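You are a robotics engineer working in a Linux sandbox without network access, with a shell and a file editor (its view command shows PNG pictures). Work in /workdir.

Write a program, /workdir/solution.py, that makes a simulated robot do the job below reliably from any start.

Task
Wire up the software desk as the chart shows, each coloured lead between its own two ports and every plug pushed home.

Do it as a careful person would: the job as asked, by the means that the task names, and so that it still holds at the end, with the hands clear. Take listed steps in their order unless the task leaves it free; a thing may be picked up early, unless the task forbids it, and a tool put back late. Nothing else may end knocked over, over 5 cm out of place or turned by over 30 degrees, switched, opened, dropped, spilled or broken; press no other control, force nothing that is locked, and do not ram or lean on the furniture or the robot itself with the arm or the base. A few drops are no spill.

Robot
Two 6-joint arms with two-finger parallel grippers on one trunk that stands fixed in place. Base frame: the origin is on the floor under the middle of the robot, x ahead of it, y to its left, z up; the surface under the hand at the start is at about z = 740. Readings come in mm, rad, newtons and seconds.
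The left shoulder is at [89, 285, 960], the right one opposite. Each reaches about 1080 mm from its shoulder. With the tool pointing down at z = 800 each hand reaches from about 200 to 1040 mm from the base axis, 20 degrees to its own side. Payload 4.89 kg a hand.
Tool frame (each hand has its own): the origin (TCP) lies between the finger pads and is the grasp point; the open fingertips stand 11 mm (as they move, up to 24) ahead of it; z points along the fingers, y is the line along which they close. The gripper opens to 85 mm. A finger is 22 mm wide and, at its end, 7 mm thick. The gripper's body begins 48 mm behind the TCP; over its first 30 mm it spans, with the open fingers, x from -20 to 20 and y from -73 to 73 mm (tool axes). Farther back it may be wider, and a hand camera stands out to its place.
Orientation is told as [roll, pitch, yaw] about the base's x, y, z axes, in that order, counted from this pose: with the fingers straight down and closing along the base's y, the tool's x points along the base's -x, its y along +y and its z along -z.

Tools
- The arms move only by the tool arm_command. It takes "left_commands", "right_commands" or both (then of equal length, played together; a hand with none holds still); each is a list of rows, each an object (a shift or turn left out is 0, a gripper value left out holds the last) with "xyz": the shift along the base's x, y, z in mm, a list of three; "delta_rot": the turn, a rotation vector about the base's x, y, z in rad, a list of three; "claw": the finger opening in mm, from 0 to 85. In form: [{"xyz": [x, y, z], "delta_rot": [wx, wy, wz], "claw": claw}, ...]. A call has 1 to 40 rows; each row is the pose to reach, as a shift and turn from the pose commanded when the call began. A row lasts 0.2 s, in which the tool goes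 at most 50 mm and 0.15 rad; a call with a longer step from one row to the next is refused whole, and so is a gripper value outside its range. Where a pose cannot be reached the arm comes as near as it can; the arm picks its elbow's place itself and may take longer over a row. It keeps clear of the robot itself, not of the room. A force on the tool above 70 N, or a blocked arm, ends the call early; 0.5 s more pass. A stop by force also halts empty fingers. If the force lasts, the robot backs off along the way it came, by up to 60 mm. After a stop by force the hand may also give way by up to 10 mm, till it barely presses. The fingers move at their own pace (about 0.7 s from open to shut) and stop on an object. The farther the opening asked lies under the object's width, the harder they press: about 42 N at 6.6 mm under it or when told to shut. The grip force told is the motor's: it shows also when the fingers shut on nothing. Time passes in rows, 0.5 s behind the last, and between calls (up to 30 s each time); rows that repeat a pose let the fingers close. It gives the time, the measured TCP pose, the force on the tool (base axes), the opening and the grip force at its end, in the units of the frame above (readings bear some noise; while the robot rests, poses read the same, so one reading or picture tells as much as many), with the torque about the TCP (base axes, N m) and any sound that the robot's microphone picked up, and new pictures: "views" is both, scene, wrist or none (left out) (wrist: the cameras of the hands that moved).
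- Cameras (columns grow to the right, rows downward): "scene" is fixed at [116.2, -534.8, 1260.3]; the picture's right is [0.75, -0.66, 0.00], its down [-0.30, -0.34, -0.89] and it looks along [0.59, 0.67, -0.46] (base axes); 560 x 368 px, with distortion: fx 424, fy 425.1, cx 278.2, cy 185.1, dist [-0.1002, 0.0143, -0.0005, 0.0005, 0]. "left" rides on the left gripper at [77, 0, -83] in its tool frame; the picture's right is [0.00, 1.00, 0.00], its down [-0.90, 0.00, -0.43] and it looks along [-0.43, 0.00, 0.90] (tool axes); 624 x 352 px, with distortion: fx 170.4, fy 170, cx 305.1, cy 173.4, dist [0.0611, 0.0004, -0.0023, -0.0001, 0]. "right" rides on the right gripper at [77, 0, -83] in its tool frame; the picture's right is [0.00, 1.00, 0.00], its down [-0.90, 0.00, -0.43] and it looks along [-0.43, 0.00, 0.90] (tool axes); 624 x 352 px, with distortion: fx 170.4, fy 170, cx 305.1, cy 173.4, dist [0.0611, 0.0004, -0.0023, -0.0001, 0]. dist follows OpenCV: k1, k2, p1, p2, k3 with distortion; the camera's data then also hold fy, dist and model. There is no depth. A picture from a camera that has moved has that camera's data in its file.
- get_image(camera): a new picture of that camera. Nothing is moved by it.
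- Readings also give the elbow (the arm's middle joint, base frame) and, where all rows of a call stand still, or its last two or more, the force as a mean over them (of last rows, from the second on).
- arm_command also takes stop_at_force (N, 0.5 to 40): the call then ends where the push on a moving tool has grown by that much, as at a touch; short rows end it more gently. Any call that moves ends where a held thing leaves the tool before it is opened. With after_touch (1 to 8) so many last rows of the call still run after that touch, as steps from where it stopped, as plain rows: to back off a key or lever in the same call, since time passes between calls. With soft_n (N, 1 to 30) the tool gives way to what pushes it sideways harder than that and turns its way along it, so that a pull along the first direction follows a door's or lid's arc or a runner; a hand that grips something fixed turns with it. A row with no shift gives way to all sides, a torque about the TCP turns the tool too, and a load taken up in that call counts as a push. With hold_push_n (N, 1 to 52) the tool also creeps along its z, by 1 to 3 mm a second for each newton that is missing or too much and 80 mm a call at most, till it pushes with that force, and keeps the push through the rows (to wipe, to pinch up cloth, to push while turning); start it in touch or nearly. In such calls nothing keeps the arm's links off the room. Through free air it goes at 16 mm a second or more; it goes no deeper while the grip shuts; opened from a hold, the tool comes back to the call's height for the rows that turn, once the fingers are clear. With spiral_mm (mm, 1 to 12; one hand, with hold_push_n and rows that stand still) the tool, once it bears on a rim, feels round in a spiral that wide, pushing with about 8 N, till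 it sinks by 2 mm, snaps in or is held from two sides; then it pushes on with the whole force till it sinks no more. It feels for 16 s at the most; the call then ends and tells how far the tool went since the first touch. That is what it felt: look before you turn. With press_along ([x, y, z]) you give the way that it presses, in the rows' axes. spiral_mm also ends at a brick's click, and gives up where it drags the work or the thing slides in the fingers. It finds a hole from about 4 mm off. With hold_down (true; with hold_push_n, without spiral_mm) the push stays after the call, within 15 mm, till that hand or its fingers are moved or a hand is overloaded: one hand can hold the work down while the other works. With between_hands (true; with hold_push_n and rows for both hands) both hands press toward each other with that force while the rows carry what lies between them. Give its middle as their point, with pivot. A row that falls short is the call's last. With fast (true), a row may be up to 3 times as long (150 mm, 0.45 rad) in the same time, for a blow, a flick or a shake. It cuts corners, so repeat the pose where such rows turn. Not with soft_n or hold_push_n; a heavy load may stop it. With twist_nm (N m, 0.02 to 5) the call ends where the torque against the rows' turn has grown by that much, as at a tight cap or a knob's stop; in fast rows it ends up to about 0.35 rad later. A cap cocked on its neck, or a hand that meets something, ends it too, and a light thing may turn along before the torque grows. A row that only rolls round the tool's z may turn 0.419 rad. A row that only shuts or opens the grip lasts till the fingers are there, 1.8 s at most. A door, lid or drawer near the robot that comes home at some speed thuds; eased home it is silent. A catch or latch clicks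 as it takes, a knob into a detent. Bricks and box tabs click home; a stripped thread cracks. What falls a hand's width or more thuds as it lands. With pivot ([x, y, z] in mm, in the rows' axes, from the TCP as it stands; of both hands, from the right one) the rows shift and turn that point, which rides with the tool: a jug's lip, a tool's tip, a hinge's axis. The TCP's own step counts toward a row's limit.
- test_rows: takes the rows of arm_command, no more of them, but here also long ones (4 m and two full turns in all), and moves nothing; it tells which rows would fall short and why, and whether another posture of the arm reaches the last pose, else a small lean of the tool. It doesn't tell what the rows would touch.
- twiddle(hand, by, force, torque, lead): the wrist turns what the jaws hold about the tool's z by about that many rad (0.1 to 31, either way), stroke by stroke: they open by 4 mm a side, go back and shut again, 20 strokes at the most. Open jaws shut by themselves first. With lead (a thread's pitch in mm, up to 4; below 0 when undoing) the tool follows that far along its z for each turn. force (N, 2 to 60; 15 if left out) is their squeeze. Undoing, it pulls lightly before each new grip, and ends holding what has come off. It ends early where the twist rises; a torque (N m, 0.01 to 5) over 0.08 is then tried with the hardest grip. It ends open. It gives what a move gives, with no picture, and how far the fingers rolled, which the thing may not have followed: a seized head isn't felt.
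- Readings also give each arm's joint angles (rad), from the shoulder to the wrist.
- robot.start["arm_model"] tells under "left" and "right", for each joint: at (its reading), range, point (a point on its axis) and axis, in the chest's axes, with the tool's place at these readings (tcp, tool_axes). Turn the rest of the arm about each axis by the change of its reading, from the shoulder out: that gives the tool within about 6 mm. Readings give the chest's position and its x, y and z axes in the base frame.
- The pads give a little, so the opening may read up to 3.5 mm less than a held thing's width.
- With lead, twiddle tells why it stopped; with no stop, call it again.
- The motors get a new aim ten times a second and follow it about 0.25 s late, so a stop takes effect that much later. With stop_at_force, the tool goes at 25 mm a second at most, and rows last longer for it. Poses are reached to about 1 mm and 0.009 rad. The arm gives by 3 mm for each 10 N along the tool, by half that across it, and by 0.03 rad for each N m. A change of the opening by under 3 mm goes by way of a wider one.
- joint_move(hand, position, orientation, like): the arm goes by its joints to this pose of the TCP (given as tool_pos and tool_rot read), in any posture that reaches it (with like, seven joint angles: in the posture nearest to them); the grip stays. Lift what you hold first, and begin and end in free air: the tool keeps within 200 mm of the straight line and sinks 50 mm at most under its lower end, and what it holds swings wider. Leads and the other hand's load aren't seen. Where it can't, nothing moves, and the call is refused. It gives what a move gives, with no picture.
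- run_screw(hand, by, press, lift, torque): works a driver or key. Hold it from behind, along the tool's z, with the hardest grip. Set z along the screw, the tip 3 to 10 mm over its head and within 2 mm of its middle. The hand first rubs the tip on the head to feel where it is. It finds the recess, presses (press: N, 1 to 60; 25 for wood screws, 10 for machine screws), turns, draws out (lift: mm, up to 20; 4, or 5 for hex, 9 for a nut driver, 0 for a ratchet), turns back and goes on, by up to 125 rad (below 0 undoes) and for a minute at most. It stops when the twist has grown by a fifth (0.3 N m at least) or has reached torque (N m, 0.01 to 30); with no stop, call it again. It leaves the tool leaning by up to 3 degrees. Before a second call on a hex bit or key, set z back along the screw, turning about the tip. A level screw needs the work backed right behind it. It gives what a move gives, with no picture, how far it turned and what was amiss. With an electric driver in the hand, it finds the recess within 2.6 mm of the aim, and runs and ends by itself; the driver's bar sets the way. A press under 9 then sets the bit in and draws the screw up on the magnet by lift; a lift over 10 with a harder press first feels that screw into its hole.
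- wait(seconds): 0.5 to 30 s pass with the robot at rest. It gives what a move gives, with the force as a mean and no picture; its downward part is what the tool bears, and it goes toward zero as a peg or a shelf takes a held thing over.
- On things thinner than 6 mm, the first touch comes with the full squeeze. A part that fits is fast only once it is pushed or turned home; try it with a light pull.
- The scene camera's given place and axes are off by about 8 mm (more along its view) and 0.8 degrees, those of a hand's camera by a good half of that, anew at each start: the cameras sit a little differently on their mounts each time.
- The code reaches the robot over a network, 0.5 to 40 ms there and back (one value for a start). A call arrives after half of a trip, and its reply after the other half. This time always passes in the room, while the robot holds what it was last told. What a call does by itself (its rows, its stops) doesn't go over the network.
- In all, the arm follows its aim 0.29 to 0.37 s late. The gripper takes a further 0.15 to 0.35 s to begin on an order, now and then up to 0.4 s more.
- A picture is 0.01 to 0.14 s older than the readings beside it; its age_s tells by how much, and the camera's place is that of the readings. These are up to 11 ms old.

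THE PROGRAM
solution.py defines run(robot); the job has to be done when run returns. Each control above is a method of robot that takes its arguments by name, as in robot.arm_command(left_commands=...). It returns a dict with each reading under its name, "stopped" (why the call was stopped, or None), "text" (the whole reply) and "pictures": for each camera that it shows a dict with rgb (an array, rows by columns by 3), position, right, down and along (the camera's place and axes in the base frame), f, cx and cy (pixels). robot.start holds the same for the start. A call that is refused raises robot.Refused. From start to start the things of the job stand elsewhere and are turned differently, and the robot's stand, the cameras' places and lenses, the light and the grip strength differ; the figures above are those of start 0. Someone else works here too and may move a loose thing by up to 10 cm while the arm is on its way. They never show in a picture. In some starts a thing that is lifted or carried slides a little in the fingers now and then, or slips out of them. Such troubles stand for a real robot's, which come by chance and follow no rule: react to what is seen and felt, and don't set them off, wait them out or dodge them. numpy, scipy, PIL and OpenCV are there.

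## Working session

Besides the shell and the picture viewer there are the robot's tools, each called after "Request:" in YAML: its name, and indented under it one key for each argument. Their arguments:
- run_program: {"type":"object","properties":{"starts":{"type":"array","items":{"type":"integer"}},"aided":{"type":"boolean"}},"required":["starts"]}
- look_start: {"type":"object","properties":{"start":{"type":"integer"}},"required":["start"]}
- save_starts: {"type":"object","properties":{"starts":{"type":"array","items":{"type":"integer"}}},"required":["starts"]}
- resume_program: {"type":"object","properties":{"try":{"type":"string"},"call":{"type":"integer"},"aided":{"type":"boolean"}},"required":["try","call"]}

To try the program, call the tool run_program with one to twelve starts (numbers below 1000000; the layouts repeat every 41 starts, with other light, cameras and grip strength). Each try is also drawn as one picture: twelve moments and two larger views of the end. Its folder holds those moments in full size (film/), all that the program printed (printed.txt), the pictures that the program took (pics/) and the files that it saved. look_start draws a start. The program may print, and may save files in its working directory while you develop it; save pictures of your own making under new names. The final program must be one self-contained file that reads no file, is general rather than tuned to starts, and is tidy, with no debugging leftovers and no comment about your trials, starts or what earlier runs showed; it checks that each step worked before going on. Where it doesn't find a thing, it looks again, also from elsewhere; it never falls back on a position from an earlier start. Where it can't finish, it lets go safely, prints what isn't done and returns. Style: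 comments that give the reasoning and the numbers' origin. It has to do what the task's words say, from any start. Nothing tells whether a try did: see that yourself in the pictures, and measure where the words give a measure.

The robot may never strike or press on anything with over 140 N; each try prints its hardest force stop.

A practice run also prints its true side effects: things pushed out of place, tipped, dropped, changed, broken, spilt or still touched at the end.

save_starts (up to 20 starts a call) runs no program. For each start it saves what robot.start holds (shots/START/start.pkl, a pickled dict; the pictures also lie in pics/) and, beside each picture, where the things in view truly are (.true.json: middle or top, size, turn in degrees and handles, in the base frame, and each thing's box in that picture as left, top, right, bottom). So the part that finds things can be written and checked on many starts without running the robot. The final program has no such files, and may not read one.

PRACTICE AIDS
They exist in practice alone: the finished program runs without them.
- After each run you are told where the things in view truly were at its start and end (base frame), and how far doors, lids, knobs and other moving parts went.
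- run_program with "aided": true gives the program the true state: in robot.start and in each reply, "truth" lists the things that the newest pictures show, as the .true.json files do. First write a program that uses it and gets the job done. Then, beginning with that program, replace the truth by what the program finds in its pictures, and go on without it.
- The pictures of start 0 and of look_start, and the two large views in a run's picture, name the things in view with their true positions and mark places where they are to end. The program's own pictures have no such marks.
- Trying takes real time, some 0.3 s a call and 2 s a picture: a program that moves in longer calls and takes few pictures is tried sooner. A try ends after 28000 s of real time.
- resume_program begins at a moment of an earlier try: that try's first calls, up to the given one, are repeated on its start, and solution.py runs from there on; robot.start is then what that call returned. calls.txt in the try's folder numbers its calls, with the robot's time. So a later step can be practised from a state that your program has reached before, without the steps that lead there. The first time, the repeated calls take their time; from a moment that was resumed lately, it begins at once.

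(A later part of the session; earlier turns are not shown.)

```bash
cd /workdir && cat src/4_plan.py
```

```text
# ---------------------------------------------------------------------------------------------------
# Choosing a grasp and an order. Costs share one scale: 1 is a nuisance, 10 a good chance of trouble.
# ---------------------------------------------------------------------------------------------------
IMPOSSIBLE = 100.0
FINGER = 7.0  # the thickness of a fingertip
PINCH_OPENING = CABLE + 7  # to come down astride a cable
LOW_GAP, HIGH_GAP = 0.5, CABLE + 0.4  # under the fingertips: just off the desk, or just over a cable on it
TOW_GAP = 7.0  # a towed cable passes over those on the desk, and falls gently from there
PARTING = 18.0  # the opening at which two plugs have rolled out from under the fingertips
WRIST = np.radians(150)  # the last joint turns by 175 degrees, and the arm's own swing takes up to 25 of them
ARM_BASE = {"left": np.array([60.0, 420.0]), "right": np.array([60.0, -420.0])}  # from the arm model


def beyond_gripper(points, pose, opening):
    """How far each point lies outside a box model of the gripper and its camera, and its tool x and y.

    The widths are those of the robot's description, filled in from pictures of the fingers. The
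    model only widens away from the fingertips, so it also holds for the way in along the fingers.
    """
    x, y, z = ((points - pose[0]) @ pose[1]).T
    half_y = np.interp(z, [-68, -27, -10, 13, 14, FINGERTIP], [65, *(opening / 2 + np.array([32, 16, 13, 8, FINGER]))])
    half_x = np.interp(z, [-80, -78, -16, -14, 13, 14], [38, 20, 20, 13.5, 13.5, PAD])
    half_x = np.where((x > 0) & (z < -60), 97, half_x)
    return np.max([abs(x) - half_x, abs(y) - half_y, z - FINGERTIP], axis=0), x, y


def overreach(side, place, tilt):
    """How far a place lies beyond easy reach. The arm is straight at 923 mm, and 4 mm later per degree of lean."""
    return np.linalg.norm(place[:2] - ARM_BASE[side]) - 900 - 4 * np.degrees(tilt)


def fingers_at(panel, spot, yaw, tilt, gap):
    """The tool pose whose pads are centred on spot, with their lower corner at gap above the desk."""
    axes = attitude(yaw, tilt)
    z = panel.desk_z + gap + FINGERTIP * np.cos(tilt) + PAD * np.sin(tilt)
    return spot - axes[:, 2] * (z - spot[2]) / np.cos(tilt), axes


def top_of(panel, plug):
    """The height of the plug's upper side. Under 2 mm the measured lift off the desk is mere noise."""
    lift = plug.middle[2] - plug.height / 2 - panel.desk_z
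    return plug.height + (lift if lift > 2 else 0.0)


class Grasp:
    """A way to take a plug from above.

    back is the way from the body's front to the pads' middle. The fingers lean by tilt, and do so
    again at the port, so that the plug is level there. They may come down turned by swivel against
    the plug, which they then turn into line as they shut. With a sweep they first come down shut,
    shifted by that much, and move in just over the plug, pushing a cable that covers it ahead of them.
    """

    def __init__(self, back, tilt, gap, swivel, opening):
        self.back, self.tilt, self.gap, self.swivel, self.opening = back, tilt, gap, swivel, opening
        self.sweep, self.cost = None, IMPOSSIBLE

    def spot(self, plug):
        return plug.point(plug.length / 2 - self.back)

    def pose(self, panel, plug):
        return fingers_at(panel, self.spot(plug), plug.yaw + self.swivel, self.tilt, self.gap)

    def skimming_pose(self, panel, plug):
        return fingers_at(panel, self.spot(plug), plug.yaw + self.swivel, 0.0, top_of(panel, plug) + 1)

    def home_pose(self, panel, plug, port, held_at):
        """The tool pose at which the plug is home in the port, if it was grasped with the TCP at held_at."""
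        ahead = self.back + (self.spot(plug) - held_at) @ heading(plug.yaw + self.swivel)
        above = held_at[2] - (panel.desk_z + top_of(panel, plug) - plug.height / 2)
        return panel.port(port) - ahead * panel.inward + above * UP, attitude(panel.yaw, self.tilt)


class Obstacles:
    """What the gripper must keep clear of: devices and plugs for certain, cables if it can."""

    def __init__(self, panel, seated, loose, cables):
        self.panel, self.seated, self.loose, self.cables = panel, set(seated), loose, cables
        faces = [panel.point(*np.ix_(np.linspace(left, right, 25), [0], np.linspace(0, top, 14))).reshape(-1, 3)
                 for left, right, top, _ in DEVICES]
        self.fixed = np.concatenate(faces + [seated_plug(panel, port).edges(behind=SLEEVE) for port in seated])

    def solids_near(self, place, port):
        """All but the plug for this port. Other loose plugs count a little smaller, as a nudge does them no harm."""
        solids = np.concatenate([self.fixed] + [plug.edges(margin=-1.5) for other, plug in self.loose.items()
                                                if other != port and plug.fit > LEAST_FIT])
        return solids[np.linalg.norm(solids[:, :2] - place[:2], axis=1) < 150]

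    def other_leads(self, colour):
        return np.concatenate([points for name, points in self.cables.items() if name != colour])

    def cables_near(self, plug):
        """The cable points round a plug, without the plug itself and the start of its own cable."""
        along, across, up = plug.local(self.cables[plug.colour])
        own = (abs(across) < plug.width / 2 + 5) & (along < plug.length / 2 + plug.tip + 5) & (up < plug.height / 2 + 6)
        points = np.concatenate([self.cables[plug.colour][~own], self.other_leads(plug.colour)])
        return points[np.linalg.norm(points - plug.middle, axis=1) < 75]

    @staticmethod
    def solid_cost(solids, pose, opening):
        """Poses are reached to 1 mm or so, and 8 N from above knock a seated plug out."""
        gap = beyond_gripper(solids, pose, opening)[0].min(initial=np.inf)
        return IMPOSSIBLE if gap < 2 else 3 * np.exp((2 - gap) / 3)

    def cable_cost(self, cables, pose, opening, gap, top):
        """The cost of the cables in the way when the fingers come down on something of height top.

        A point stands for about 1 mm of cable. Between the fingers it would be taken along. Under their
        tips it keeps them 3.5 mm off the desk, which is the worse the flatter the thing is. Against
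        their sides it is just bent away, which matters only close behind a seated plug.
        """
        outside, x, y = beyond_gripper(cables, pose, opening)
        _, out, height = self.panel.local(cables)
        reached = 0.1 + 0.9 * ramp(height, gap - 1, gap + 2) if gap > CABLE else 1.0
        between = reached * ramp(abs(y) - opening / 2, 2, -1) * ramp(abs(x), PAD + 4, PAD)
        under = reached * ramp(abs(y) - opening / 2, FINGER + 2, FINGER - 1) * ramp(abs(x), PAD + 2, PAD - 1)
        brushed = ramp(outside, 3, 0) * (0.06 + 0.4 * ramp(out, 70, 50) * (height > 10))
        landing = np.interp(top, [CABLE, 6.5, 10], [12, 8, 3]) * (1 - np.exp(-under.sum() / 5))
        return 0.7 * between.sum() + landing + brushed.sum()


def direct_grasp(obstacles, cables, port, side):
    """Of about a thousand ways to come straight down on a plug, the safest both there and at its port."""
    panel, plug = obstacles.panel, obstacles.loose[port]
    solids, port_solids = (obstacles.solids_near(place, port) for place in (plug.middle, panel.port(port)))
    top = top_of(panel, plug)
    best = Grasp(16.5, 0.0, LOW_GAP, 0.0, plug.width + 10)
    if abs(plug.yaw) > WRIST:
        return best
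    # Held above the cables, the fingers need a tall, square plug and no swivel, or they ride over it as they shut.
    gaps = (LOW_GAP, HIGH_GAP) if plug.height > HIGH_GAP + 3 and plug.width != plug.height else (LOW_GAP,)
    # At 16.5 mm the pads stay 5.5 mm short of the face when the plug is home.
    for gap, back, tilt in product(gaps, np.arange(16.5, plug.length + 1, 3.0), np.radians([0, 5, 10, 15, 21])):
        # The length over which the pads' leaning lower edge overlaps the body's side by 2 mm.
        overlapping = (top - 2 - gap) / max(np.tan(tilt), 1e-3)
        contact = min(back + PAD, plug.length) - max(back - PAD, back + PAD - overlapping)
        grasp = Grasp(back, tilt, gap, 0.0, plug.width)
        place = grasp.pose(panel, plug)[0]
        home = grasp.home_pose(panel, plug, port, place)
        cost = (0.25 * (2 * PAD - contact) + (2 + 4 * ramp(plug.height, 10, 8)) * (gap > LOW_GAP)
                + obstacles.solid_cost(port_solids, home, plug.width) * (not plug.on_edge)
                + 0.4 * max(0, overreach(side, place, tilt), overreach(side, home[0], tilt)))
        if contact < 9 or cost >= best.cost:
            continue
        for swivel, play in product(np.radians([0, 10, -10, 20, -20] if gap == LOW_GAP else [0]), (10, 14, 6)):
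            opening = KINDS[plug.kind][0] + play + 2 * PAD * np.tan(abs(swivel))
            grasp = Grasp(back, tilt, gap, swivel, opening)
            grasp.cost = cost + 0.2 * abs(np.degrees(swivel)) + {10: 0, 14: 0.3, 6: 1.5}[play]
            if grasp.cost < best.cost:
                pose = grasp.pose(panel, plug)
                grasp.cost += obstacles.solid_cost(solids, pose, opening)
                grasp.cost += obstacles.cable_cost(cables, pose, opening, gap, top)
                best = min(best, grasp, key=lambda g: g.cost)
    return best


def sweeping_grasp(obstacles, cables, port, side):
    """A grasp that first pushes aside the cable that lies over the plug, or None if there is no such."""
    panel, plug = obstacles.panel, obstacles.loose[port]
    top = top_of(panel, plug)
    along, across, _ = plug.local(cables)
    height = panel.local(cables)[2]
    near = (abs(along + 4) < plug.length / 2 + 8) & (abs(across) < plug.width / 2 + 10)
    covering = cables[near & (height > top - 1), :2]
    if len(covering) < 4:
        return None
    # Where that cable slopes down beside the plug it is drawn along as well.
    swept = near & (height > CABLE + 1)
    grasp = direct_grasp(obstacles, cables[~swept], port, side)
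    course = np.linalg.svd(covering - covering.mean(0))[2][0]
    place, axes = grasp.skimming_pose(panel, plug)
    solids, high = obstacles.solids_near(place, port), cables[height > top - 2]
    entries = []
    for way, turn in product((12, 17, 22, 28, 35, 43), np.radians(np.arange(0, 360, 22.5))):
        outward = heading(plug.yaw + turn)
        glancing = abs(outward[:2] @ course)
        if glancing < 0.75:
            pose = place + way * outward, axes
            # Pushed toward the rear the cable is best out of the way: it then can't hang on the tip.
            cost = (0.08 * way + 4 * glancing - np.cos(turn) + np.sum(ramp(beyond_gripper(high, pose, 0)[0], 4, 1))
                    + max(obstacles.solid_cost(solids, (place + part * way * outward, axes), 0) for part in (0, 0.5, 1)))
            entries.append((cost, way * outward))
    cost, grasp.sweep = min(entries, key=lambda entry: entry[0])
    grasp.cost += 5 + cost
    return grasp


def best_grasp(obstacles, port, side):
    cables = obstacles.cables_near(obstacles.loose[port])
    direct = direct_grasp(obstacles, cables, port, side)
    sweeping = sweeping_grasp(obstacles, cables, port, side) if direct.cost > 6 else None
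    return sweeping if sweeping and sweeping.cost < direct.cost else direct


def way_from_under(obstacles, plug, grasp):
    """How far a grasped plug must be drawn back before it can rise without taking anything along on its front."""
    pushed_forward = grasp.sweep is not None and grasp.sweep @ plug.ahead < -3
    cleared = grasp.sweep is not None and not pushed_forward
    along, across, up = plug.local(np.concatenate([obstacles.fixed] + [obstacles.cables_near(plug)] * (not cleared)))
    pads, end = plug.length / 2 - grasp.back + PAD, plug.length / 2 + plug.tip
    over = (abs(across) < plug.width / 2 + 2) & (up > 2) & (along > pads - 2 * PAD * pushed_forward) & (along < end + 2)
    return end + 5 - max(pads, along[over].min()) if over.sum() > 2 else 0.0


def expected_cable(panel, ends):
    """The course of a lead between two (u, out): two legs of 152 mm that meet in a bend of 22 mm radius."""
    left, right = sorted(ends)
    middle, half = (left[0] + right[0]) / 2, (right[0] - left[0]) / 2
    bend = (left[1] + right[1]) / 2 + np.sqrt(max(152 ** 2 - (half - 22) ** 2, 0))
    corners = np.array([left, (middle - 22, bend), (middle, bend + 25), (middle + 22, bend), right])
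    u, out = (np.interp(np.linspace(0, 4, 100), range(5), values) for values in corners.T)
    return panel.point(u, out, 15)


def hindrance(obstacles, colour, newly_seated, port):
    """What the lead of this colour is expected to cost the plug for port, once newly_seated of its ends are in."""
    panel, loose = obstacles.panel, obstacles.loose
    plug = loose[port]
    u, out, _ = panel.local(plug.middle)
    # A seated plug stands out by 42 mm with its sleeve, at a height where the gripper is 2 x 27 mm wide.
    cost = sum(25 * ramp(abs(u - PORT_U[end]), 42, 30) * ramp(out, 68, 48) for end in newly_seated)
    if colour == plug.colour:
        for end in newly_seated:
            # A lead is stiff: one end moved toward the other shoves it along, one moved away only swings it.
            start = panel.local(loose[end].middle)[0]
            toward = (PORT_U[end] - start) * np.sign(u - start)
            cost += 10 * ramp(toward, -20, 40) + 2 * ramp(out, 70, 40) * ramp(-toward, 0, 100)
        return cost
    plugged = [end for end in CHART[colour] if end in newly_seated or end in obstacles.seated]
    if newly_seated:
        ends = [(PORT_U[end], 40.0) if end in plugged or end not in loose
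                else panel.local(loose[end].point(-25))[:2] for end in CHART[colour]]
        points, doubt = expected_cable(panel, ends), 4 + 0.08 * out  # friction leaves the bend 20 mm off or so
    else:
        points, doubt = obstacles.cables[colour], 0.0
    if not len(points):
        return cost
    miss = cdist(points[:, :2], plug.point([-8, 0, 8])[:, :2]).min() - plug.width / 2
    spread = np.hypot(6, doubt)
    cost += (14 if plugged else 4) * (6 / spread) ** 0.7 * np.exp(-0.5 * (max(miss, 0) / spread) ** 2)
    own = obstacles.cables[plug.colour]
    if not len(own):
        return cost
    # A lead that is taken from under another hooks round it, and its other end is thrown about.
    near = own[np.linalg.norm(own - plug.middle, axis=1) < 140]
    cost += 4 * bool(plugged) * ramp(cdist(points[:, :2], near[:, :2]).min(initial=np.inf), 20, 5)
    # Crossed leads are often interlocked: the first to be moved drags the other, and may push its plugs together.
    if cdist(obstacles.cables[colour][:, :2], own[:, :2]).min(initial=np.inf) < 5:
        travel = sum(np.linalg.norm(panel.port(end) - loose[end].middle) for end in newly_seated)
        cost += travel * (0.03 if all(end in loose for end in CHART[plug.colour]) else 0.01)
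    return cost


def next_port(obstacles, costs_now):
    """The port to begin with in the order that lets the leads hinder each other least."""
    loose, hinders = frozenset(obstacles.loose), lru_cache(maxsize=None)(partial(hindrance, obstacles))

    def beginning_with(port, waiting):
        cost = sum(hinders(colour, (loose - waiting).intersection(CHART[colour]), port) for colour in CHART)
        return cost + cheapest(waiting - {port})

    @lru_cache(maxsize=None)
    def cheapest(waiting):
        return min((beginning_with(port, waiting) for port in waiting), default=0.0)

    return min(costs_now, key=lambda port: costs_now[port] + beginning_with(port, loose))


def crowding(obstacles, port, plug):
    """The cost of leaving the plug for port at this place: it wants 25 mm of bare desk round it, away from the ports."""
    u, out, _ = obstacles.panel.local(plug.middle)
    if not (DESK_U[0] + 10 < u < DESK_U[1] - 10 and out < DESK_OUT - 30):
        return IMPOSSIBLE
    others = np.concatenate([obstacles.other_leads(plug.colour), obstacles.solids_near(plug.middle, port)])
    room = cdist(others[:, :2], plug.point([-10, 0, 15])[:, :2]).min(initial=np.inf)
    too_far = min(max(overreach(side, place, 0) for place in (plug.middle, obstacles.panel.port(port))) for side in SIDES)
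    return (10 * ramp(room - plug.width / 2, 25, 3) + 30 * ramp(out, 85, 45) + 10 * ramp(out, 200, DESK_OUT - 30)
            + 10 * ramp(too_far, 30, 150) + 10 * ramp(abs(plug.yaw), WRIST - 0.5, WRIST))


def free_place(obstacles, port, plug):
    """A place close by where a held plug can be laid down in the open."""
    shifts = [way * heading(turn) for way, turn in product((0, 25, 50, 75), np.radians(np.arange(0, 360, 30)))]
    return plug.moved(min(shifts, key=lambda s: crowding(obstacles, port, plug.moved(s)) + 0.06 * np.linalg.norm(s)))


def follow_cable(plug, points, length=200, step=6.0):
    """Places along the plug's cable and the heading toward the plug at each, from the end of the sleeve on."""
    place, yaw, trail, unseen = plug.point(-plug.length / 2 - SLEEVE), plug.yaw, [], 0
    for _ in range(int(length / step)):
        q = points - place
        back, aside = -q @ heading(yaw), q @ heading(yaw + np.pi / 2)
        ahead = (back > step / 2) & (back < 2.5 * step) & (abs(aside) < 3 + 0.5 * back) & (abs(q[:, 2]) < 10)
        unseen = 0 if ahead.sum() > 2 else unseen + 1
        if unseen > 4:  # up to 25 mm may lie hidden under other leads
            break
        if not unseen:
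            yaw -= np.arctan2(aside[ahead].mean(), back[ahead].mean())
        place = place - step * heading(yaw)
        if not unseen:
            trail.append((place, yaw))
    return trail


def hidden_plug(port, other_end, cables):
    """A stand-in for a plug that can't be seen: where its cable, followed from the other end, goes out of sight."""
    colour = COLOUR_AT[port]
    trail = follow_cable(other_end, cables[colour], LEAD)
    if len(trail) < 15:
        return None
    place, yaw = trail[-1]
    return Plug(colour, CHART[colour][port], place - 25 * heading(yaw), yaw + np.pi)


def folded(yaw):
    """Of a heading and its opposite, the one toward the devices. It keeps the hand's camera away from them."""
    return (yaw + np.pi / 2) % np.pi - np.pi / 2


def pinches(obstacles, port, side, tried):
    """The places to pinch the cable of a loose plug, best first, as (cost, spot, heading, way to the plug)."""
    panel, plug = obstacles.panel, obstacles.loose[port]
    own, others = obstacles.cables[plug.colour], obstacles.other_leads(plug.colour)
    found, length, last = [], 0.0, plug.middle
    for spot, yaw in follow_cable(plug, own):
        length, last = length + np.linalg.norm(spot - last), spot
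        pose = fingers_at(panel, spot, folded(yaw), 0.0, LOW_GAP)
        strand = (abs((own - spot) @ heading(yaw + np.pi / 2)) < 5.5) & (own[:, 2] < spot[2] + 10)
        cables = np.concatenate([own[~strand], others])
        cost = (obstacles.solid_cost(obstacles.solids_near(spot, port), pose, PINCH_OPENING)
                + obstacles.cable_cost(cables, pose, PINCH_OPENING, LOW_GAP, CABLE)
                + 0.4 * max(0, overreach(side, spot, 0)) + 0.02 * length
                + sum(8 * ramp(np.linalg.norm(spot - place), 25, 10) for place in tried))
        if length > plug.length / 2 + SLEEVE + PAD:
            found.append((cost, spot, yaw, length))
    return sorted(found, key=lambda pinch: pinch[0])


def best_tow(obstacles, port, side, tried):
    """Where to pinch the cable of an awkward plug, and where to draw it so that the plug comes into the open.

    Returns the cost and the tool poses of both. The plug trails after the fingers on its length of cable.
    """
    panel, plug = obstacles.panel, obstacles.loose[port]
    others = obstacles.other_leads(plug.colour)
    anchors = [panel.port(end) for end in CHART[plug.colour] if end in obstacles.seated]
    best = IMPOSSIBLE, None, None
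    for pinch_cost, spot, yaw, length in pinches(obstacles, port, side, tried)[:8]:
        for way, turn in product((35, 55, 80, 105), np.radians(np.arange(-112.5, 113, 22.5))):
            goal = spot - way * heading(yaw + turn)
            towed_yaw = np.arctan2(*(plug.middle - goal)[1::-1])
            reach = min(np.linalg.norm(plug.middle - spot), np.linalg.norm(plug.middle - goal))
            towed = Plug(plug.colour, plug.kind, goal + reach * heading(towed_yaw), towed_yaw)
            taut = any(length + np.linalg.norm(goal - anchor) > LEAD - 50 for anchor in anchors)
            u, out, _ = panel.local(goal)
            on_desk = DESK_U[0] < u < DESK_U[1] and out < DESK_OUT - 50
            if taut or not on_desk or np.linalg.norm(towed.middle - plug.middle) < 20:
                continue
            # Ploughing through a lead that arches over the desk draws it tight against the fingers.
            passed = cdist(others[:, :2], np.linspace(spot, goal, 8)[2:, :2]).min(1) < PAD
            cost = (pinch_cost + 0.02 * way + 0.6 * crowding(obstacles, port, towed)
                    + 0.4 * max(0, overreach(side, goal, 0)) + min(5, 0.1 * np.sum(passed & (panel.local(others)[2] > 7))))
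            if not anchors:  # the rest of the lead is pushed ahead, and shall not go over the desk's edge
                cost += 2 + 6 * ramp(out, 170, DESK_OUT - 50)
            if cost < best[0]:
                goal_yaw = np.clip(folded(yaw) + folded(towed_yaw - yaw), -WRIST, WRIST)
                pose = fingers_at(panel, goal, goal_yaw, 0.0, TOW_GAP)
                cost += obstacles.solid_cost(obstacles.solids_near(goal, port), pose, 2 * PINCH_OPENING)
                best = min(best, (cost, fingers_at(panel, spot, folded(yaw), 0.0, LOW_GAP), pose), key=lambda tow: tow[0])
    return best


def best_parting(obstacles, port, tried):
    """Where to set the shut fingertips to part a plug from another that lies along it: the cost and the pose."""
    panel, plug = obstacles.panel, obstacles.loose[port]
    best = IMPOSSIBLE, None
    for other, behind in product(obstacles.loose.values(), (0, 6, 12)):
        along, across, _ = plug.local(other.middle)
        crack = abs(across) - (plug.width + other.width) / 2
        if other is plug or other.fit < LEAST_FIT or abs(along) > plug.length or crack > FINGER + 3:
            continue
        spot = plug.point(along / 2 - behind, np.sign(across) * (plug.width + crack) / 2)
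        pose = fingers_at(panel, spot, folded(plug.yaw + folded(other.yaw - plug.yaw) / 2), 0.0, LOW_GAP)
        cost = (0.1 * behind + obstacles.solid_cost(obstacles.fixed, pose, PARTING)
                + obstacles.cable_cost(obstacles.other_leads(plug.colour), pose, 0, plug.height, plug.height)
                + sum(3 * (np.linalg.norm(spot - place) < 15) for place in tried))
        best = min(best, (cost, pose), key=lambda parting: parting[0])
    return best
```

```bash
cd /workdir && cat src/5_robot.py
```

```text
# ---------------------------------------------------------------------------------------------------
# Moving the hands. A pose is a pair: the TCP's place and the tool's axes.
# ---------------------------------------------------------------------------------------------------
GENTLE = 5.0  # ends a guarded move: ten times the force's noise, and less than pulls a plug out
PUSH = 20.0  # a plug takes about 10 N to go home


def turn_between(start, end):
    return Rotation.from_matrix(end @ start.T).as_rotvec()


def turned(axes, turn):
    return Rotation.from_rotvec(turn).as_matrix() @ axes


def shifted(pose, shift):
    return pose[0] + shift, pose[1]


def withdrawn(pose, way):
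    """The pose drawn back along the fingers."""
    return shifted(pose, -way * pose[1][:, 2])


class Hand:
    """One hand's readings and its aim: the pose last commanded, from which a call's rows count."""

    def __init__(self, side, reply):
        self.side = side
        self.read(reply)
        self.aim = self.pose

    def read(self, reply):
        self.pose = tool_pose(reply, self.side)
        self.place, self.width = self.pose[0], reply[self.side + "_width"]
        self.force = np.array(reply[self.side + "_wrist_force"], float)

    def path(self, poses, step):
        """The way through the poses, cut into rows well inside the limits of 50 mm and 0.15 rad."""
        path = [self.aim]
        for goal, goal_axes in poses:
            place, axes = path[-1]
            turn = turn_between(axes, goal_axes)
            count = int(np.ceil(max(np.linalg.norm(goal - place) / step, np.linalg.norm(turn) / 0.12, 1)))
            path += [(place + k / count * (goal - place), turned(axes, k / count * turn)) for k in range(1, count + 1)]
        return path[1:]

    def row(self, pose):
        return {"xyz": (pose[0] - self.aim[0]).tolist(), "delta_rot": turn_between(self.aim[1], pose[1]).tolist()}

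    def aim_at(self, goal, trust):
        """Take goal as the aim, moved toward the measured pose by the share trust."""
        self.aim = goal[0] + trust * (self.place - goal[0]), turned(goal[1], trust * turn_between(goal[1], self.pose[1]))


class Robot:
    """Moves by absolute poses, and keeps what the microphone picks up."""

    def __init__(self, robot):
        self.robot, self.reply, self.heard = robot, robot.start, []
        self.hands = {side: Hand(side, robot.start) for side in SIDES}

    def command(self, **arguments):
        self.reply = self.robot.arm_command(**arguments)
        for line in re.findall(r"heard:(.*)", self.reply["text"]):
            self.heard += re.findall(r"snap|pop", line)
        for hand in self.hands.values():
            hand.read(self.reply)

    def move(self, ways, claw=None, step=40.0, trust=0.4, **options):
        """Take each hand of ways ({hand: poses}) through its poses. True if all of them got there.

        claw is an opening for the first hand. The commanded pose is never told, so in free air the
        aim is drawn toward the readings by the share trust, which keeps it from drifting.
        """
        paths = {hand: hand.path(poses, step) for hand, poses in ways.items()}
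        count = max(map(len, paths.values())) + 1  # one row at rest, for the arm's lag
        for first in range(0, count, 40):
            parts = {hand: [path[min(k, len(path) - 1)] for k in range(first, min(first + 40, count))]
                     for hand, path in paths.items()}
            rows = {hand.side + "_commands": [hand.row(pose) for pose in part] for hand, part in parts.items()}
            if claw is not None:
                next(iter(rows.values()))[0]["claw"] = float(claw)
            self.command(**rows, **options)
            short = any(np.linalg.norm(hand.place - part[-1][0]) > 10 for hand, part in parts.items())
            failed = short or bool(self.reply["stopped"])
            for hand, part in parts.items():
                hand.aim_at(part[-1], 1.0 if failed else trust)
            if failed:
                return False
        return True

    def settle(self, hand, pose, free_along, within):
        """Correct the 1 or 2 mm that friction in the joints leaves, except along the way that comes next."""
        for _ in range(3):
            error = pose[0] - hand.place
            if np.linalg.norm(error - (error @ free_along) * free_along) < within:
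                break
            hand.aim = hand.place, hand.aim[1]
            self.move({hand: [pose]}, trust=0.0, stop_at_force=GENTLE)

    def grip(self, hand, opening):
        self.command(**{hand.side + "_commands": [{"claw": float(min(opening, 85))}, {}, {}]})

    def push(self, hand, direction, spiral):
        """Press along direction, feeling round for the hole. True if a plug was heard to snap home."""
        before = len(self.heard)
        self.command(**{hand.side + "_commands": [{}] * 3}, hold_push_n=PUSH, spiral_mm=spiral,
                     press_along=direction.tolist())
        hand.aim = hand.pose
        return self.heard[before:][-1:] == ["snap"]
```

```bash
cd /workdir && cat src/6_job.py; cat dev.py build.sh
```

```text
# ---------------------------------------------------------------------------------------------------
# The job
# ---------------------------------------------------------------------------------------------------
TRAVEL_HEIGHT = 155.0  # of the TCP; the fingertips then clear the tallest device by 25 mm
HOVER = 50.0  # from this far above its grasp a plug is in full view of the hand's camera
CARRY_LIFT = 28.0  # above the ports, so that a carried plug passes over the seated ones
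MOST_TRIES = 12  # steps of any kind for each plug
DETOUR = 7.0  # the cost of a step that only makes a plug easier to grasp

# Camera places (u, out, height, yaw, tilt) of the left and the right hand.
# For the calibration the ports are seen from near, from both sides and from above.
CALIBRATION = [((130, 170, 170, 0, 25), (450, 170, 170, 0, 25)),
               ((150, 160, 130, 30, 40), (470, 160, 130, 30, 40)),
               ((110, 160, 130, -30, 40), (430, 160, 130, -30, 40)),
               ((130, 105, 190, 0, 6), (450, 105, 190, 0, 6))]
# Cables run mostly toward the devices, so views side by side tell their heights.
SURVEY = [((150, 280, 255), (440, 280, 255)), ((40, 110, 255), (370, 150, 255)), ((210, 150, 255), (540, 110, 255))]
# If a plug is missing: closer, and from the desk's ends.
SEARCH = [((150, 80, 200), (440, 80, 200)), ((-10, 200, 220), (600, 200, 220))]
PARKED = {"left": (-30, 260, 330), "right": (620, 260, 330)}


class Job:
    def __init__(self, robot):
        self.robot = Robot(robot)
        self.hands = list(self.robot.hands.values())
        self.panel = self.mounts = None
        self.placed = set()  # ports where a plug was left, and has been seen ever since
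        self.latched = set()  # those of them whose plug is known to be home
        self.pops = 0  # how many of the pops heard have been looked into
        self.tries = dict.fromkeys(COLOUR_AT, 0)
        self.misses = dict.fromkeys(COLOUR_AT, 0)  # failed grasps since the plug was last moved
        self.touched = []  # where leads were towed or parted, so that what didn't help isn't repeated

    # ----- looking -----

    def look(self, poses, **options):
        """Take both hands to their poses and return the reply with their pictures."""
        self.robot.move({hand: [pose] for hand, pose in zip(self.hands, poses)}, views="wrist", **options)
        return self.robot.reply

    def desk_views(self, stations):
        replies = [self.look([self.panel.camera_pose(*place) for place in station]) for station in stations]
        return [DeskView(reply, side, self.panel, self.mounts[side]) for reply in replies for side in SIDES]

    def find_devices(self):
        """Find the panel and calibrate the cameras, from another place if the first gives no sure answer."""
        for x, y in ((660, 0), (600, 100), (700, -100), (560, 0)):
            reply = self.look([(np.array([x, y + aside, DESK_Z + 190]), attitude(0, np.radians(35)))
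                               for aside in (170, -170)])
            views = [View(reply, side) for side in SIDES]
            panel, score = max(map(find_panel, views), key=lambda found: found[1])
            if score < 0.55:  # the devices give 0.7 or more
                continue
            panel, mounts, _, _ = calibrate(views, panel, dict.fromkeys(SIDES, np.zeros(6)), (14,))
            for station in CALIBRATION:
                reply = self.look([panel.camera_pose(*place) for place in station])
                views += [View(reply, side) for side in SIDES]
            self.panel, self.mounts, count, miss = calibrate(views, panel, mounts, (14, 6, 3))
            if count >= 10 and miss < 0.35:  # a good fit has about 25 sightings a camera and misses by 0.15 px
                return True
        self.panel = None
        return False

    def in_port(self, views, port):
        """Whether a plug stands in this port. An empty port fits at 0 or less, a taken one at 0.65 or more."""
        home = seated_plug(self.panel, port)
        plug = refit(views, home)
        along, across, up = home.local(plug.middle)
        return plug.fit > 0.3 and abs(across) < 6 and abs(up) < 8 and along > -home.tip

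    def survey(self):
        """Look at the desk, check the placed plugs, and find the loose plugs and the cables."""
        views = self.desk_views(SURVEY)
        gone = {port for port in self.placed if not self.in_port(views, port)}
        pops = self.robot.heard.count("pop")
        if pops - self.pops > len(gone & self.latched):
            self.latched = set()  # one has come loose but still hangs in its port, which pictures can't tell
        self.placed, self.latched, self.pops = self.placed - gone, self.latched - gone, pops
        for stations in ([], SEARCH):
            views += self.desk_views(stations)
            loose = {}
            for colour, ends in CHART.items():
                ports = [port for port in ends if port not in self.placed]
                loose.update(find_loose_plugs(views, self.panel, colour, ports) if ports else {})
            if sum(plug.fit > LEAST_FIT for plug in loose.values()) + len(self.placed) == len(PORTS):
                break
        cables = find_cables(views, self.panel)
        ends = {**loose, **{port: seated_plug(self.panel, port) for port in self.placed}}
        for port, other in (pair for ports in CHART.values() for pair in permutations(ports)):
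            stand_in = port not in ends and other in ends and hidden_plug(port, ends[other], cables)
            if stand_in:
                loose[port] = stand_in
        return Obstacles(self.panel, self.placed, loose, cables)

    # ----- moving one hand -----

    def approach(self, hand, pose, opening):
        """Bring the hand over a pose while the other makes room; returns its view from there, or None."""
        other, = (h for h in self.hands if h is not hand)
        hover = withdrawn(pose, HOVER)
        above = shifted(hover, (self.panel.desk_z + TRAVEL_HEIGHT - hover[0][2]) * UP)
        if not (self.robot.move({hand: [above], other: [self.panel.camera_pose(*PARKED[other.side])]}, claw=opening)
                and self.robot.move({hand: [hover]}, step=20, views="wrist")):
            return None
        return DeskView(self.robot.reply, hand.side, self.panel, self.mounts[hand.side])

    def sweep(self, hand, plug, grasp):
        """Push the cable off the plug with shut fingers, then open them there, which holds it aside."""
        robot, skimming = self.robot, grasp.skimming_pose(self.panel, plug)
        entry = shifted(skimming, grasp.sweep)
        if not robot.move({hand: [withdrawn(entry, 35)]}, claw=0, step=10):
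            return False
        robot.move({hand: [entry]}, step=4, stop_at_force=GENTLE)
        robot.settle(hand, entry, grasp.sweep / np.linalg.norm(grasp.sweep), 0.6)
        if not robot.move({hand: [skimming]}, step=3, trust=0.0, stop_at_force=GENTLE):
            return False
        robot.settle(hand, skimming, UP, 0.8)
        robot.grip(hand, grasp.opening)
        return True

    def come_down(self, hand, pose):
        """Go to just above a pose and get well centred on it."""
        near = withdrawn(pose, 14)
        arrived = self.robot.move({hand: [near]}, step=5, stop_at_force=GENTLE)
        if arrived:
            self.robot.settle(hand, near, UP, 0.8)
        return arrived

    def take(self, hand, pose, width, slack):
        """Go the last bit down and shut the fingers, unless something kept them more than slack too high."""
        for last in (False, True):
            if not self.robot.move({hand: [pose]}, step=2.5, trust=0.0, stop_at_force=GENTLE):
                hand.aim = hand.pose  # they have landed on a cable, and shall not press on it
            if last or hand.place[2] - pose[0][2] < 1.5:
                break
            self.robot.grip(hand, width + 2)  # closer together they may slip off it
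        if hand.place[2] - pose[0][2] > slack:
            return False
        self.robot.grip(hand, 0)
        return True

    def leave(self, hand, opening):
        """Open the fingers just enough and draw them out along their length, then up to travel height."""
        self.robot.grip(hand, opening)
        clear = withdrawn(hand.aim, 45)
        upright = attitude(np.arctan2(-clear[1][0, 1], clear[1][1, 1]), 0.0)
        poses = [clear, (np.append(clear[0][:2], max(clear[0][2], self.panel.desk_z + TRAVEL_HEIGHT)), upright)]
        for _ in range(4):
            if self.robot.move({hand: poses}, step=15, stop_at_force=GENTLE):
                return
            # A taut cable clings to a finger. It drops off once the hand goes a little the way it pulls.
            pull = np.append(hand.force[:2], 0)
            give = 20 * pull / max(np.linalg.norm(pull), 2.0)
            self.robot.move({hand: [shifted(hand.pose, give)]}, step=5, stop_at_force=GENTLE)
            poses = [(np.append(hand.place[:2], poses[-1][0][2]), upright)]

    def carry(self, hand, poses, force=GENTLE):
        """Move with a held plug, stopping if its lead catches. True if it got there still in the fingers."""
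        width = hand.width
        return self.robot.move({hand: poses}, stop_at_force=force) and abs(hand.width - width) < 2

    # ----- the steps of the work -----

    def pick(self, hand, plug, grasp):
        """Grasp a loose plug. Returns it as last seen, and what went wrong or None."""
        panel = self.panel
        view = self.approach(hand, grasp.pose(panel, plug), grasp.opening)
        if view is None:
            return plug, "the hand did not get over it"
        seen = refit([view], plug)
        if seen.fit < min(SURE_FIT, plug.fit) - 0.3 or np.linalg.norm((seen.middle - plug.middle)[:2]) > 5:
            return plug, "it no longer lay where it was seen"
        plug = seen if seen.fit > plug.fit - 0.1 else plug
        pose = grasp.pose(panel, plug)
        in_place = self.come_down(hand, pose) if grasp.sweep is None else self.sweep(hand, plug, grasp)
        if not (in_place and self.take(hand, pose, plug.width, top_of(panel, plug) - grasp.gap - 2)):
            return plug, "something was in the fingers' way"
        # The pads read a plug's width to 0.4 mm; a cable caught beside it adds 2 mm or more.
        for on_edge, width in enumerate(KINDS[plug.kind][:2]):
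            if abs(hand.width - width) < 1.2:
                middle = plug.middle if on_edge == plug.on_edge else np.append(plug.middle[:2], panel.desk_z + plug.width / 2)
                return Plug(plug.colour, plug.kind, middle, plug.yaw, bool(on_edge)), None
        return plug, f"the fingers closed on {hand.width} mm"

    def connect(self, hand, obstacles, port, grasp):
        """Take a loose plug and push it home in its port. Returns what went wrong, or None."""
        panel = self.panel
        plug, trouble = self.pick(hand, obstacles.loose[port], grasp)
        if trouble:
            return trouble
        held = hand.pose
        home = grasp.home_pose(panel, plug, port, hand.place)
        ready = shifted(home, -(plug.tip + 5) * panel.inward)
        over = shifted(ready, CARRY_LIFT * UP - 12 * panel.inward)
        freed = shifted(withdrawn(held, 2), -way_from_under(obstacles, plug, grasp) * plug.ahead)
        lifted = withdrawn(freed, over[0][2] - freed[0][2])
        # It is turned toward the devices only when far enough out for its tip to pass their faces.
        turned_in = lifted[0] - max(0, panel.local(over[0])[1] + 10 - panel.local(lifted[0])[1]) * panel.inward, home[1]
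        if not self.carry(hand, [withdrawn(held, 2), freed, lifted]):
            trouble = "its lead caught as it was lifted"
        elif plug.on_edge:
            trouble = "it lay on its edge"
        elif not self.carry(hand, [turned_in, over]):
            trouble = "its lead caught on the way"
        elif self.insert(hand, plug, port, ready):
            return None
        else:
            trouble = "it did not snap home"
            self.robot.move({hand: [ready, over]}, step=15)
        if abs(hand.width - plug.width) > 2:
            return "it slipped from the fingers"
        self.lay_down(hand, plug, held, free_place(obstacles, port, plug))
        return trouble

    def insert(self, hand, plug, port, ready):
        """Push the held plug home from the pose ready; a wider spiral finds the hole if it has slid in the fingers."""
        robot, inward = self.robot, self.panel.inward
        if not self.carry(hand, [shifted(ready, -6 * inward), ready]):
            return False
        self.placed.add(port)  # even if it slips from the fingers it may stay there, which the next look will tell
        for spiral in (4, 9):
            robot.settle(hand, ready, inward, 0.5)
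            if robot.push(hand, inward, spiral):
                self.latched.add(port)
                return True
            if abs(hand.width - plug.width) > 2:
                return False
            robot.move({hand: [shifted(hand.pose, ((ready[0] - hand.place) @ inward) * inward), ready]}, step=5)
        return False

    def lay_down(self, hand, plug, held, place):
        """Put a plug that was grasped at the pose held down at another place, where it can be grasped afresh."""
        pose = shifted(held, place.middle - plug.middle + UP)
        if plug.on_edge:
            # Rolled by 50 degrees it is past its balance and falls flat. The wrist leans to its own side,
            # and the fingers stay high enough for the lower one to open.
            roll = np.radians(50) * plug.ahead * (-1 if hand.side == "left" else 1) * np.sign(plug.ahead[0])
            lift = (plug.height / 2 * np.cos(np.radians(50)) + (plug.width / 2 + 12) * np.sin(np.radians(50))
                    - plug.height / 2)
            pose = place.middle + turned(pose[0] - place.middle, roll) + lift * UP, turned(pose[1], roll)
        self.carry(hand, [(np.append(pose[0][:2], max(hand.place[2], pose[0][2] + 15)), pose[1])], 2 * GENTLE)
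        self.robot.move({hand: [pose]}, step=4, stop_at_force=GENTLE)

    def tow(self, hand, port, pinch, goal):
        """Pinch a cable and draw it to the goal, low over the desk, so that its plug slides into the open."""
        self.touched.append(pinch[0] - FINGERTIP * UP)
        # A cable sinks into the pads and reads 1.3 to 3.5 mm; two cables read twice that.
        if not (self.approach(hand, pinch, PINCH_OPENING) and self.come_down(hand, pinch)
                and self.take(hand, pinch, CABLE, 2) and 0.8 < hand.width < 2 * CABLE + 1):
            return "the fingers did not close on its cable"
        self.carry(hand, [withdrawn(pinch, TOW_GAP), goal])
        self.misses[port] = 0
        return None

    def part(self, hand, port, pose):
        """Open the fingertips on the crack between two plugs, which rolls them apart, until they pass between them."""
        self.touched.append(pose[0] - FINGERTIP * UP)
        if not self.approach(hand, pose, 0):
            return "the hand did not get over it"
        for _ in range(3):
            self.robot.grip(hand, 0)
            if not self.come_down(hand, withdrawn(pose, 5)):
                return "something was in the fingers' way"
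            through = self.robot.move({hand: [pose]}, step=1.5, trust=0.0, stop_at_force=GENTLE - 2)
            if not through:
                self.robot.move({hand: [withdrawn(hand.pose, -1.5)]}, trust=0.0)  # about 5 N, as the arm gives
            self.robot.grip(hand, PARTING)
            if through:
                break
            self.robot.move({hand: [withdrawn(pose, 20)]}, step=10)
        self.misses[port] = 0
        return None

    def press_home(self, hand, port):
        """Grasp a plug that stands in its port but may not be latched, push it, and try it with a light pull."""
        panel, plug = self.panel, seated_plug(self.panel, port)
        axes = attitude(panel.yaw, np.radians(15))
        pose = panel.port(port) - 20 * panel.inward - (FINGERTIP - 12) * axes[:, 2], axes
        if not (self.approach(hand, pose, plug.width + 10) and self.come_down(hand, withdrawn(pose, 8))
                and self.take(hand, pose, plug.width, 4)):
            return "something was in the fingers' way"
        if abs(hand.width - plug.width) > 2:
            self.placed.discard(port)
            return f"the fingers closed on {hand.width} mm at its port"
        if not self.robot.push(hand, panel.inward, 2):
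            home = hand.pose
            if self.robot.move({hand: [shifted(home, -8 * panel.inward)]}, step=0.5, stop_at_force=GENTLE - 2):
                return None if self.insert(hand, plug, port, shifted(home, -(plug.tip + 5) * panel.inward)) else "it did not snap home"
            self.robot.push(hand, panel.inward, 2)
        self.latched.add(port)
        return None

    def hand_for(self, *places):
        return min(self.hands, key=lambda hand: max(overreach(hand.side, place, 0) for place in places))

    def plan(self, obstacles, port):
        """The cheapest next step for a loose plug, as its cost, the hand and a function that takes the step."""
        plug, steps = obstacles.loose[port], [(IMPOSSIBLE, None, None)]
        if plug.fit > LEAST_FIT:
            hand = self.hand_for(plug.middle, self.panel.port(port))
            grasp = best_grasp(obstacles, port, hand.side)
            # A grasp that has failed is worse than it looks.
            steps.append((grasp.cost + 5 * self.misses[port], hand, partial(self.connect, hand, obstacles, port, grasp)))
        if steps[-1][0] > DETOUR:
            hand = self.hand_for(plug.middle)
            cost, *poses = best_tow(obstacles, port, hand.side, self.touched)
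            steps.append((DETOUR + cost, hand, partial(self.tow, hand, port, *poses)))
            cost, pose = best_parting(obstacles, port, self.touched)
            steps.append((DETOUR + cost, hand, partial(self.part, hand, port, pose)))
        return min(steps, key=lambda step: step[0])

    def choose(self, obstacles):
        """The port to work on next, the hand and the step; None if there is nothing that can be done."""
        for port in sorted(self.placed - self.latched):
            if self.tries[port] < MOST_TRIES:
                hand = self.hand_for(self.panel.port(port))
                return port, hand, partial(self.press_home, hand, port)
        plans = {port: self.plan(obstacles, port) for port in obstacles.loose if self.tries[port] < MOST_TRIES}
        # A plug that is doubtful or awkward may be freed by moving the others, so it waits if it can.
        delays = {port: 0.7 * cost + 0.5 * self.tries[port] + 10 * max(0, SURE_FIT - obstacles.loose[port].fit)
                  for port, (cost, _, _) in plans.items() if cost < IMPOSSIBLE}
        if not delays:
            return None
        port = next_port(obstacles, delays)
        return port, *plans[port][1:]

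    def wire_up(self):
        if not self.find_devices():
            print("The devices were not found.")
            return
        idle = 0
        while idle < 3:  # fresh pictures may show a way that the last ones didn't
            obstacles = self.survey()
            if len(self.latched) == len(PORTS):
                return
            choice = self.choose(obstacles)
            idle = 0 if choice else idle + 1
            if choice:
                port, hand, step = choice
                self.tries[port] += 1
                trouble = step()
                self.leave(hand, hand.width + 8)
                if trouble:
                    self.misses[port] += step.func == self.connect
                    print(f"The {COLOUR_AT[port]} plug for {PORTS[port][0]}: {trouble}.")

    def finish(self):
        if self.panel:
            self.look([self.panel.camera_pose(*PARKED[side]) for side in SIDES])
        missing = [f"{COLOUR_AT[port]} to {PORTS[port][0]}" for port in sorted(set(COLOUR_AT) - self.latched)]
        print("Not done: " + ", ".join(missing) + "." if missing else "All twelve plugs are home.")


def run(robot):
    job = Job(robot)
    job.wire_up()
    job.finish()


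# ================= DEV ONLY =================
import pickle, time, traceback, builtins
_lines=[]
def print(*a):
    t=' '.join(map(str,a));_lines.append(t)
    if t.startswith(('The ','SUMM','Not done','Trace','X')): builtins.print(t[-600:])
class _Spy:
    def __init__(s, robot):
        s.r=robot; s.start=robot.start; s.Refused=robot.Refused; s.log=[]; s.n=0
    def arm_command(s, **a):
        r=s.r.arm_command(**a); s.n+=1
        q={k:v for k,v in r.items() if k!='pictures'}
        q['pictures']={c:{**p,'rgb':cv2.imencode('.png',np.asarray(p['rgb']))[1]} for c,p in r['pictures'].items()}
        q['args']=a; q['n']=s.n; s.log.append(q)
        ex=[l for l in r['text'].split('\n') if l.startswith(('heard','stopped','the left tool','the right tool','row ')) or 'short' in l]
        ex=[l.replace('; the commanded pose is now the measured one','').replace('it sank and bears again, or is held from two sides','sank') for l in ex]
        if ex: print('     #%d'%s.n,' | '.join(ex)[:260])
        return r
def _wrap(cls,name,after):
    f=getattr(cls,name)
    def g(self,*a,**k):
        r=f(self,*a,**k); after(self,r,*a,**k); return r
    setattr(cls,name,g)
def _loc(j,p): return '(%d,%d,%d)'%tuple(np.round(j.panel.local(p)))
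_rounds=[]
def _sv(j,r):
    _rounds.append((j.robot.robot.n,set(j.placed),{k:(p.colour,p.kind,p.middle,p.yaw,p.on_edge) for k,p in r.loose.items()}))
    print('#%d r%d t=%d seated'%(j.robot.robot.n,len(_rounds)-1,j.robot.reply['clock']),sorted(j.placed),'loose',' '.join('%d:%.2f'%(k,p.fit) for k,p in r.loose.items()))
_wrap(Job,'survey',_sv)
_c=Job.connect
def _connect(j,hand,ob,port,g):
    plug=ob.loose[port]
    print('  connect',port,plug.colour,hand.side,_loc(j,plug.middle),'yaw %d %s| gap %.1f sweep %s back %.1f tilt %d sw %d open %d cost %.1f'%(np.degrees(plug.yaw),'EDGE'*plug.on_edge,g.gap,None if g.sweep is None else g.sweep[:2].round(),g.back,round(np.degrees(g.tilt)),round(np.degrees(g.swivel)),g.opening,g.cost))
    return _c(j,hand,ob,port,g)
Job.connect=_connect
_wrap(Job,'take',lambda j,r,h,pose,w,s:print('    take #%d'%j.robot.robot.n,r,'off',np.round(h.place-pose[0],1),'w',h.width,'F',j.robot.reply[h.side+'_wrist_force']))
_wrap(Job,'tow',lambda j,r,h,p,a,b:print('  TOW',p,_loc(j,a[0]),_loc(j,b[0]),r))
_wrap(Job,'part',lambda j,r,h,p,a:print('  PART',p,_loc(j,a[0]),r))
_wrap(Job,'press_home',lambda j,r,h,p:print('  PRESS',p,r))
_wrap(Job,'insert',lambda j,r,h,plug,port,ready:print('    insert #%d'%j.robot.robot.n,r,'past home',np.round(h.place-ready[0]-(plug.tip+5)*j.panel.inward,1),'w',h.width))
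_wrap(Job,'find_devices',lambda j,r:print('panel',j.panel.pose.round(3) if j.panel else None))
_run=run
def run(robot):
    spy=_Spy(robot); jobs=[]
    init=Job.__init__
    def keep(self,r): init(self,r); jobs.append(self)
    Job.__init__=keep
    t=time.time()
    try: _run(spy)
    except Exception: print(traceback.format_exc())
    finally:
        Job.__init__=init
        j=jobs[0]
        print('SUMMARY seated %d tries %s tows %d pops %d clock %d real %d cpu %d'%(len(j.latched),{k:v for k,v in j.tries.items() if v>1},len(j.touched),j.robot.heard.count('pop'),j.robot.reply['clock'],time.time()-t,time.process_time()))
        open('dev.txt','w').write('\n'.join(_lines)+'\n')
        pickle.dump((spy.log,j.panel.pose if j.panel else None,j.mounts,_rounds),open('log.pkl','wb'))
#!/bin/sh
cd /workdir; cat src/[1-6]*.py > solution.py; [ "$1" = final ] || cat dev.py $1 >> solution.py; python -m py_compile solution.py && wc -l solution.py
```

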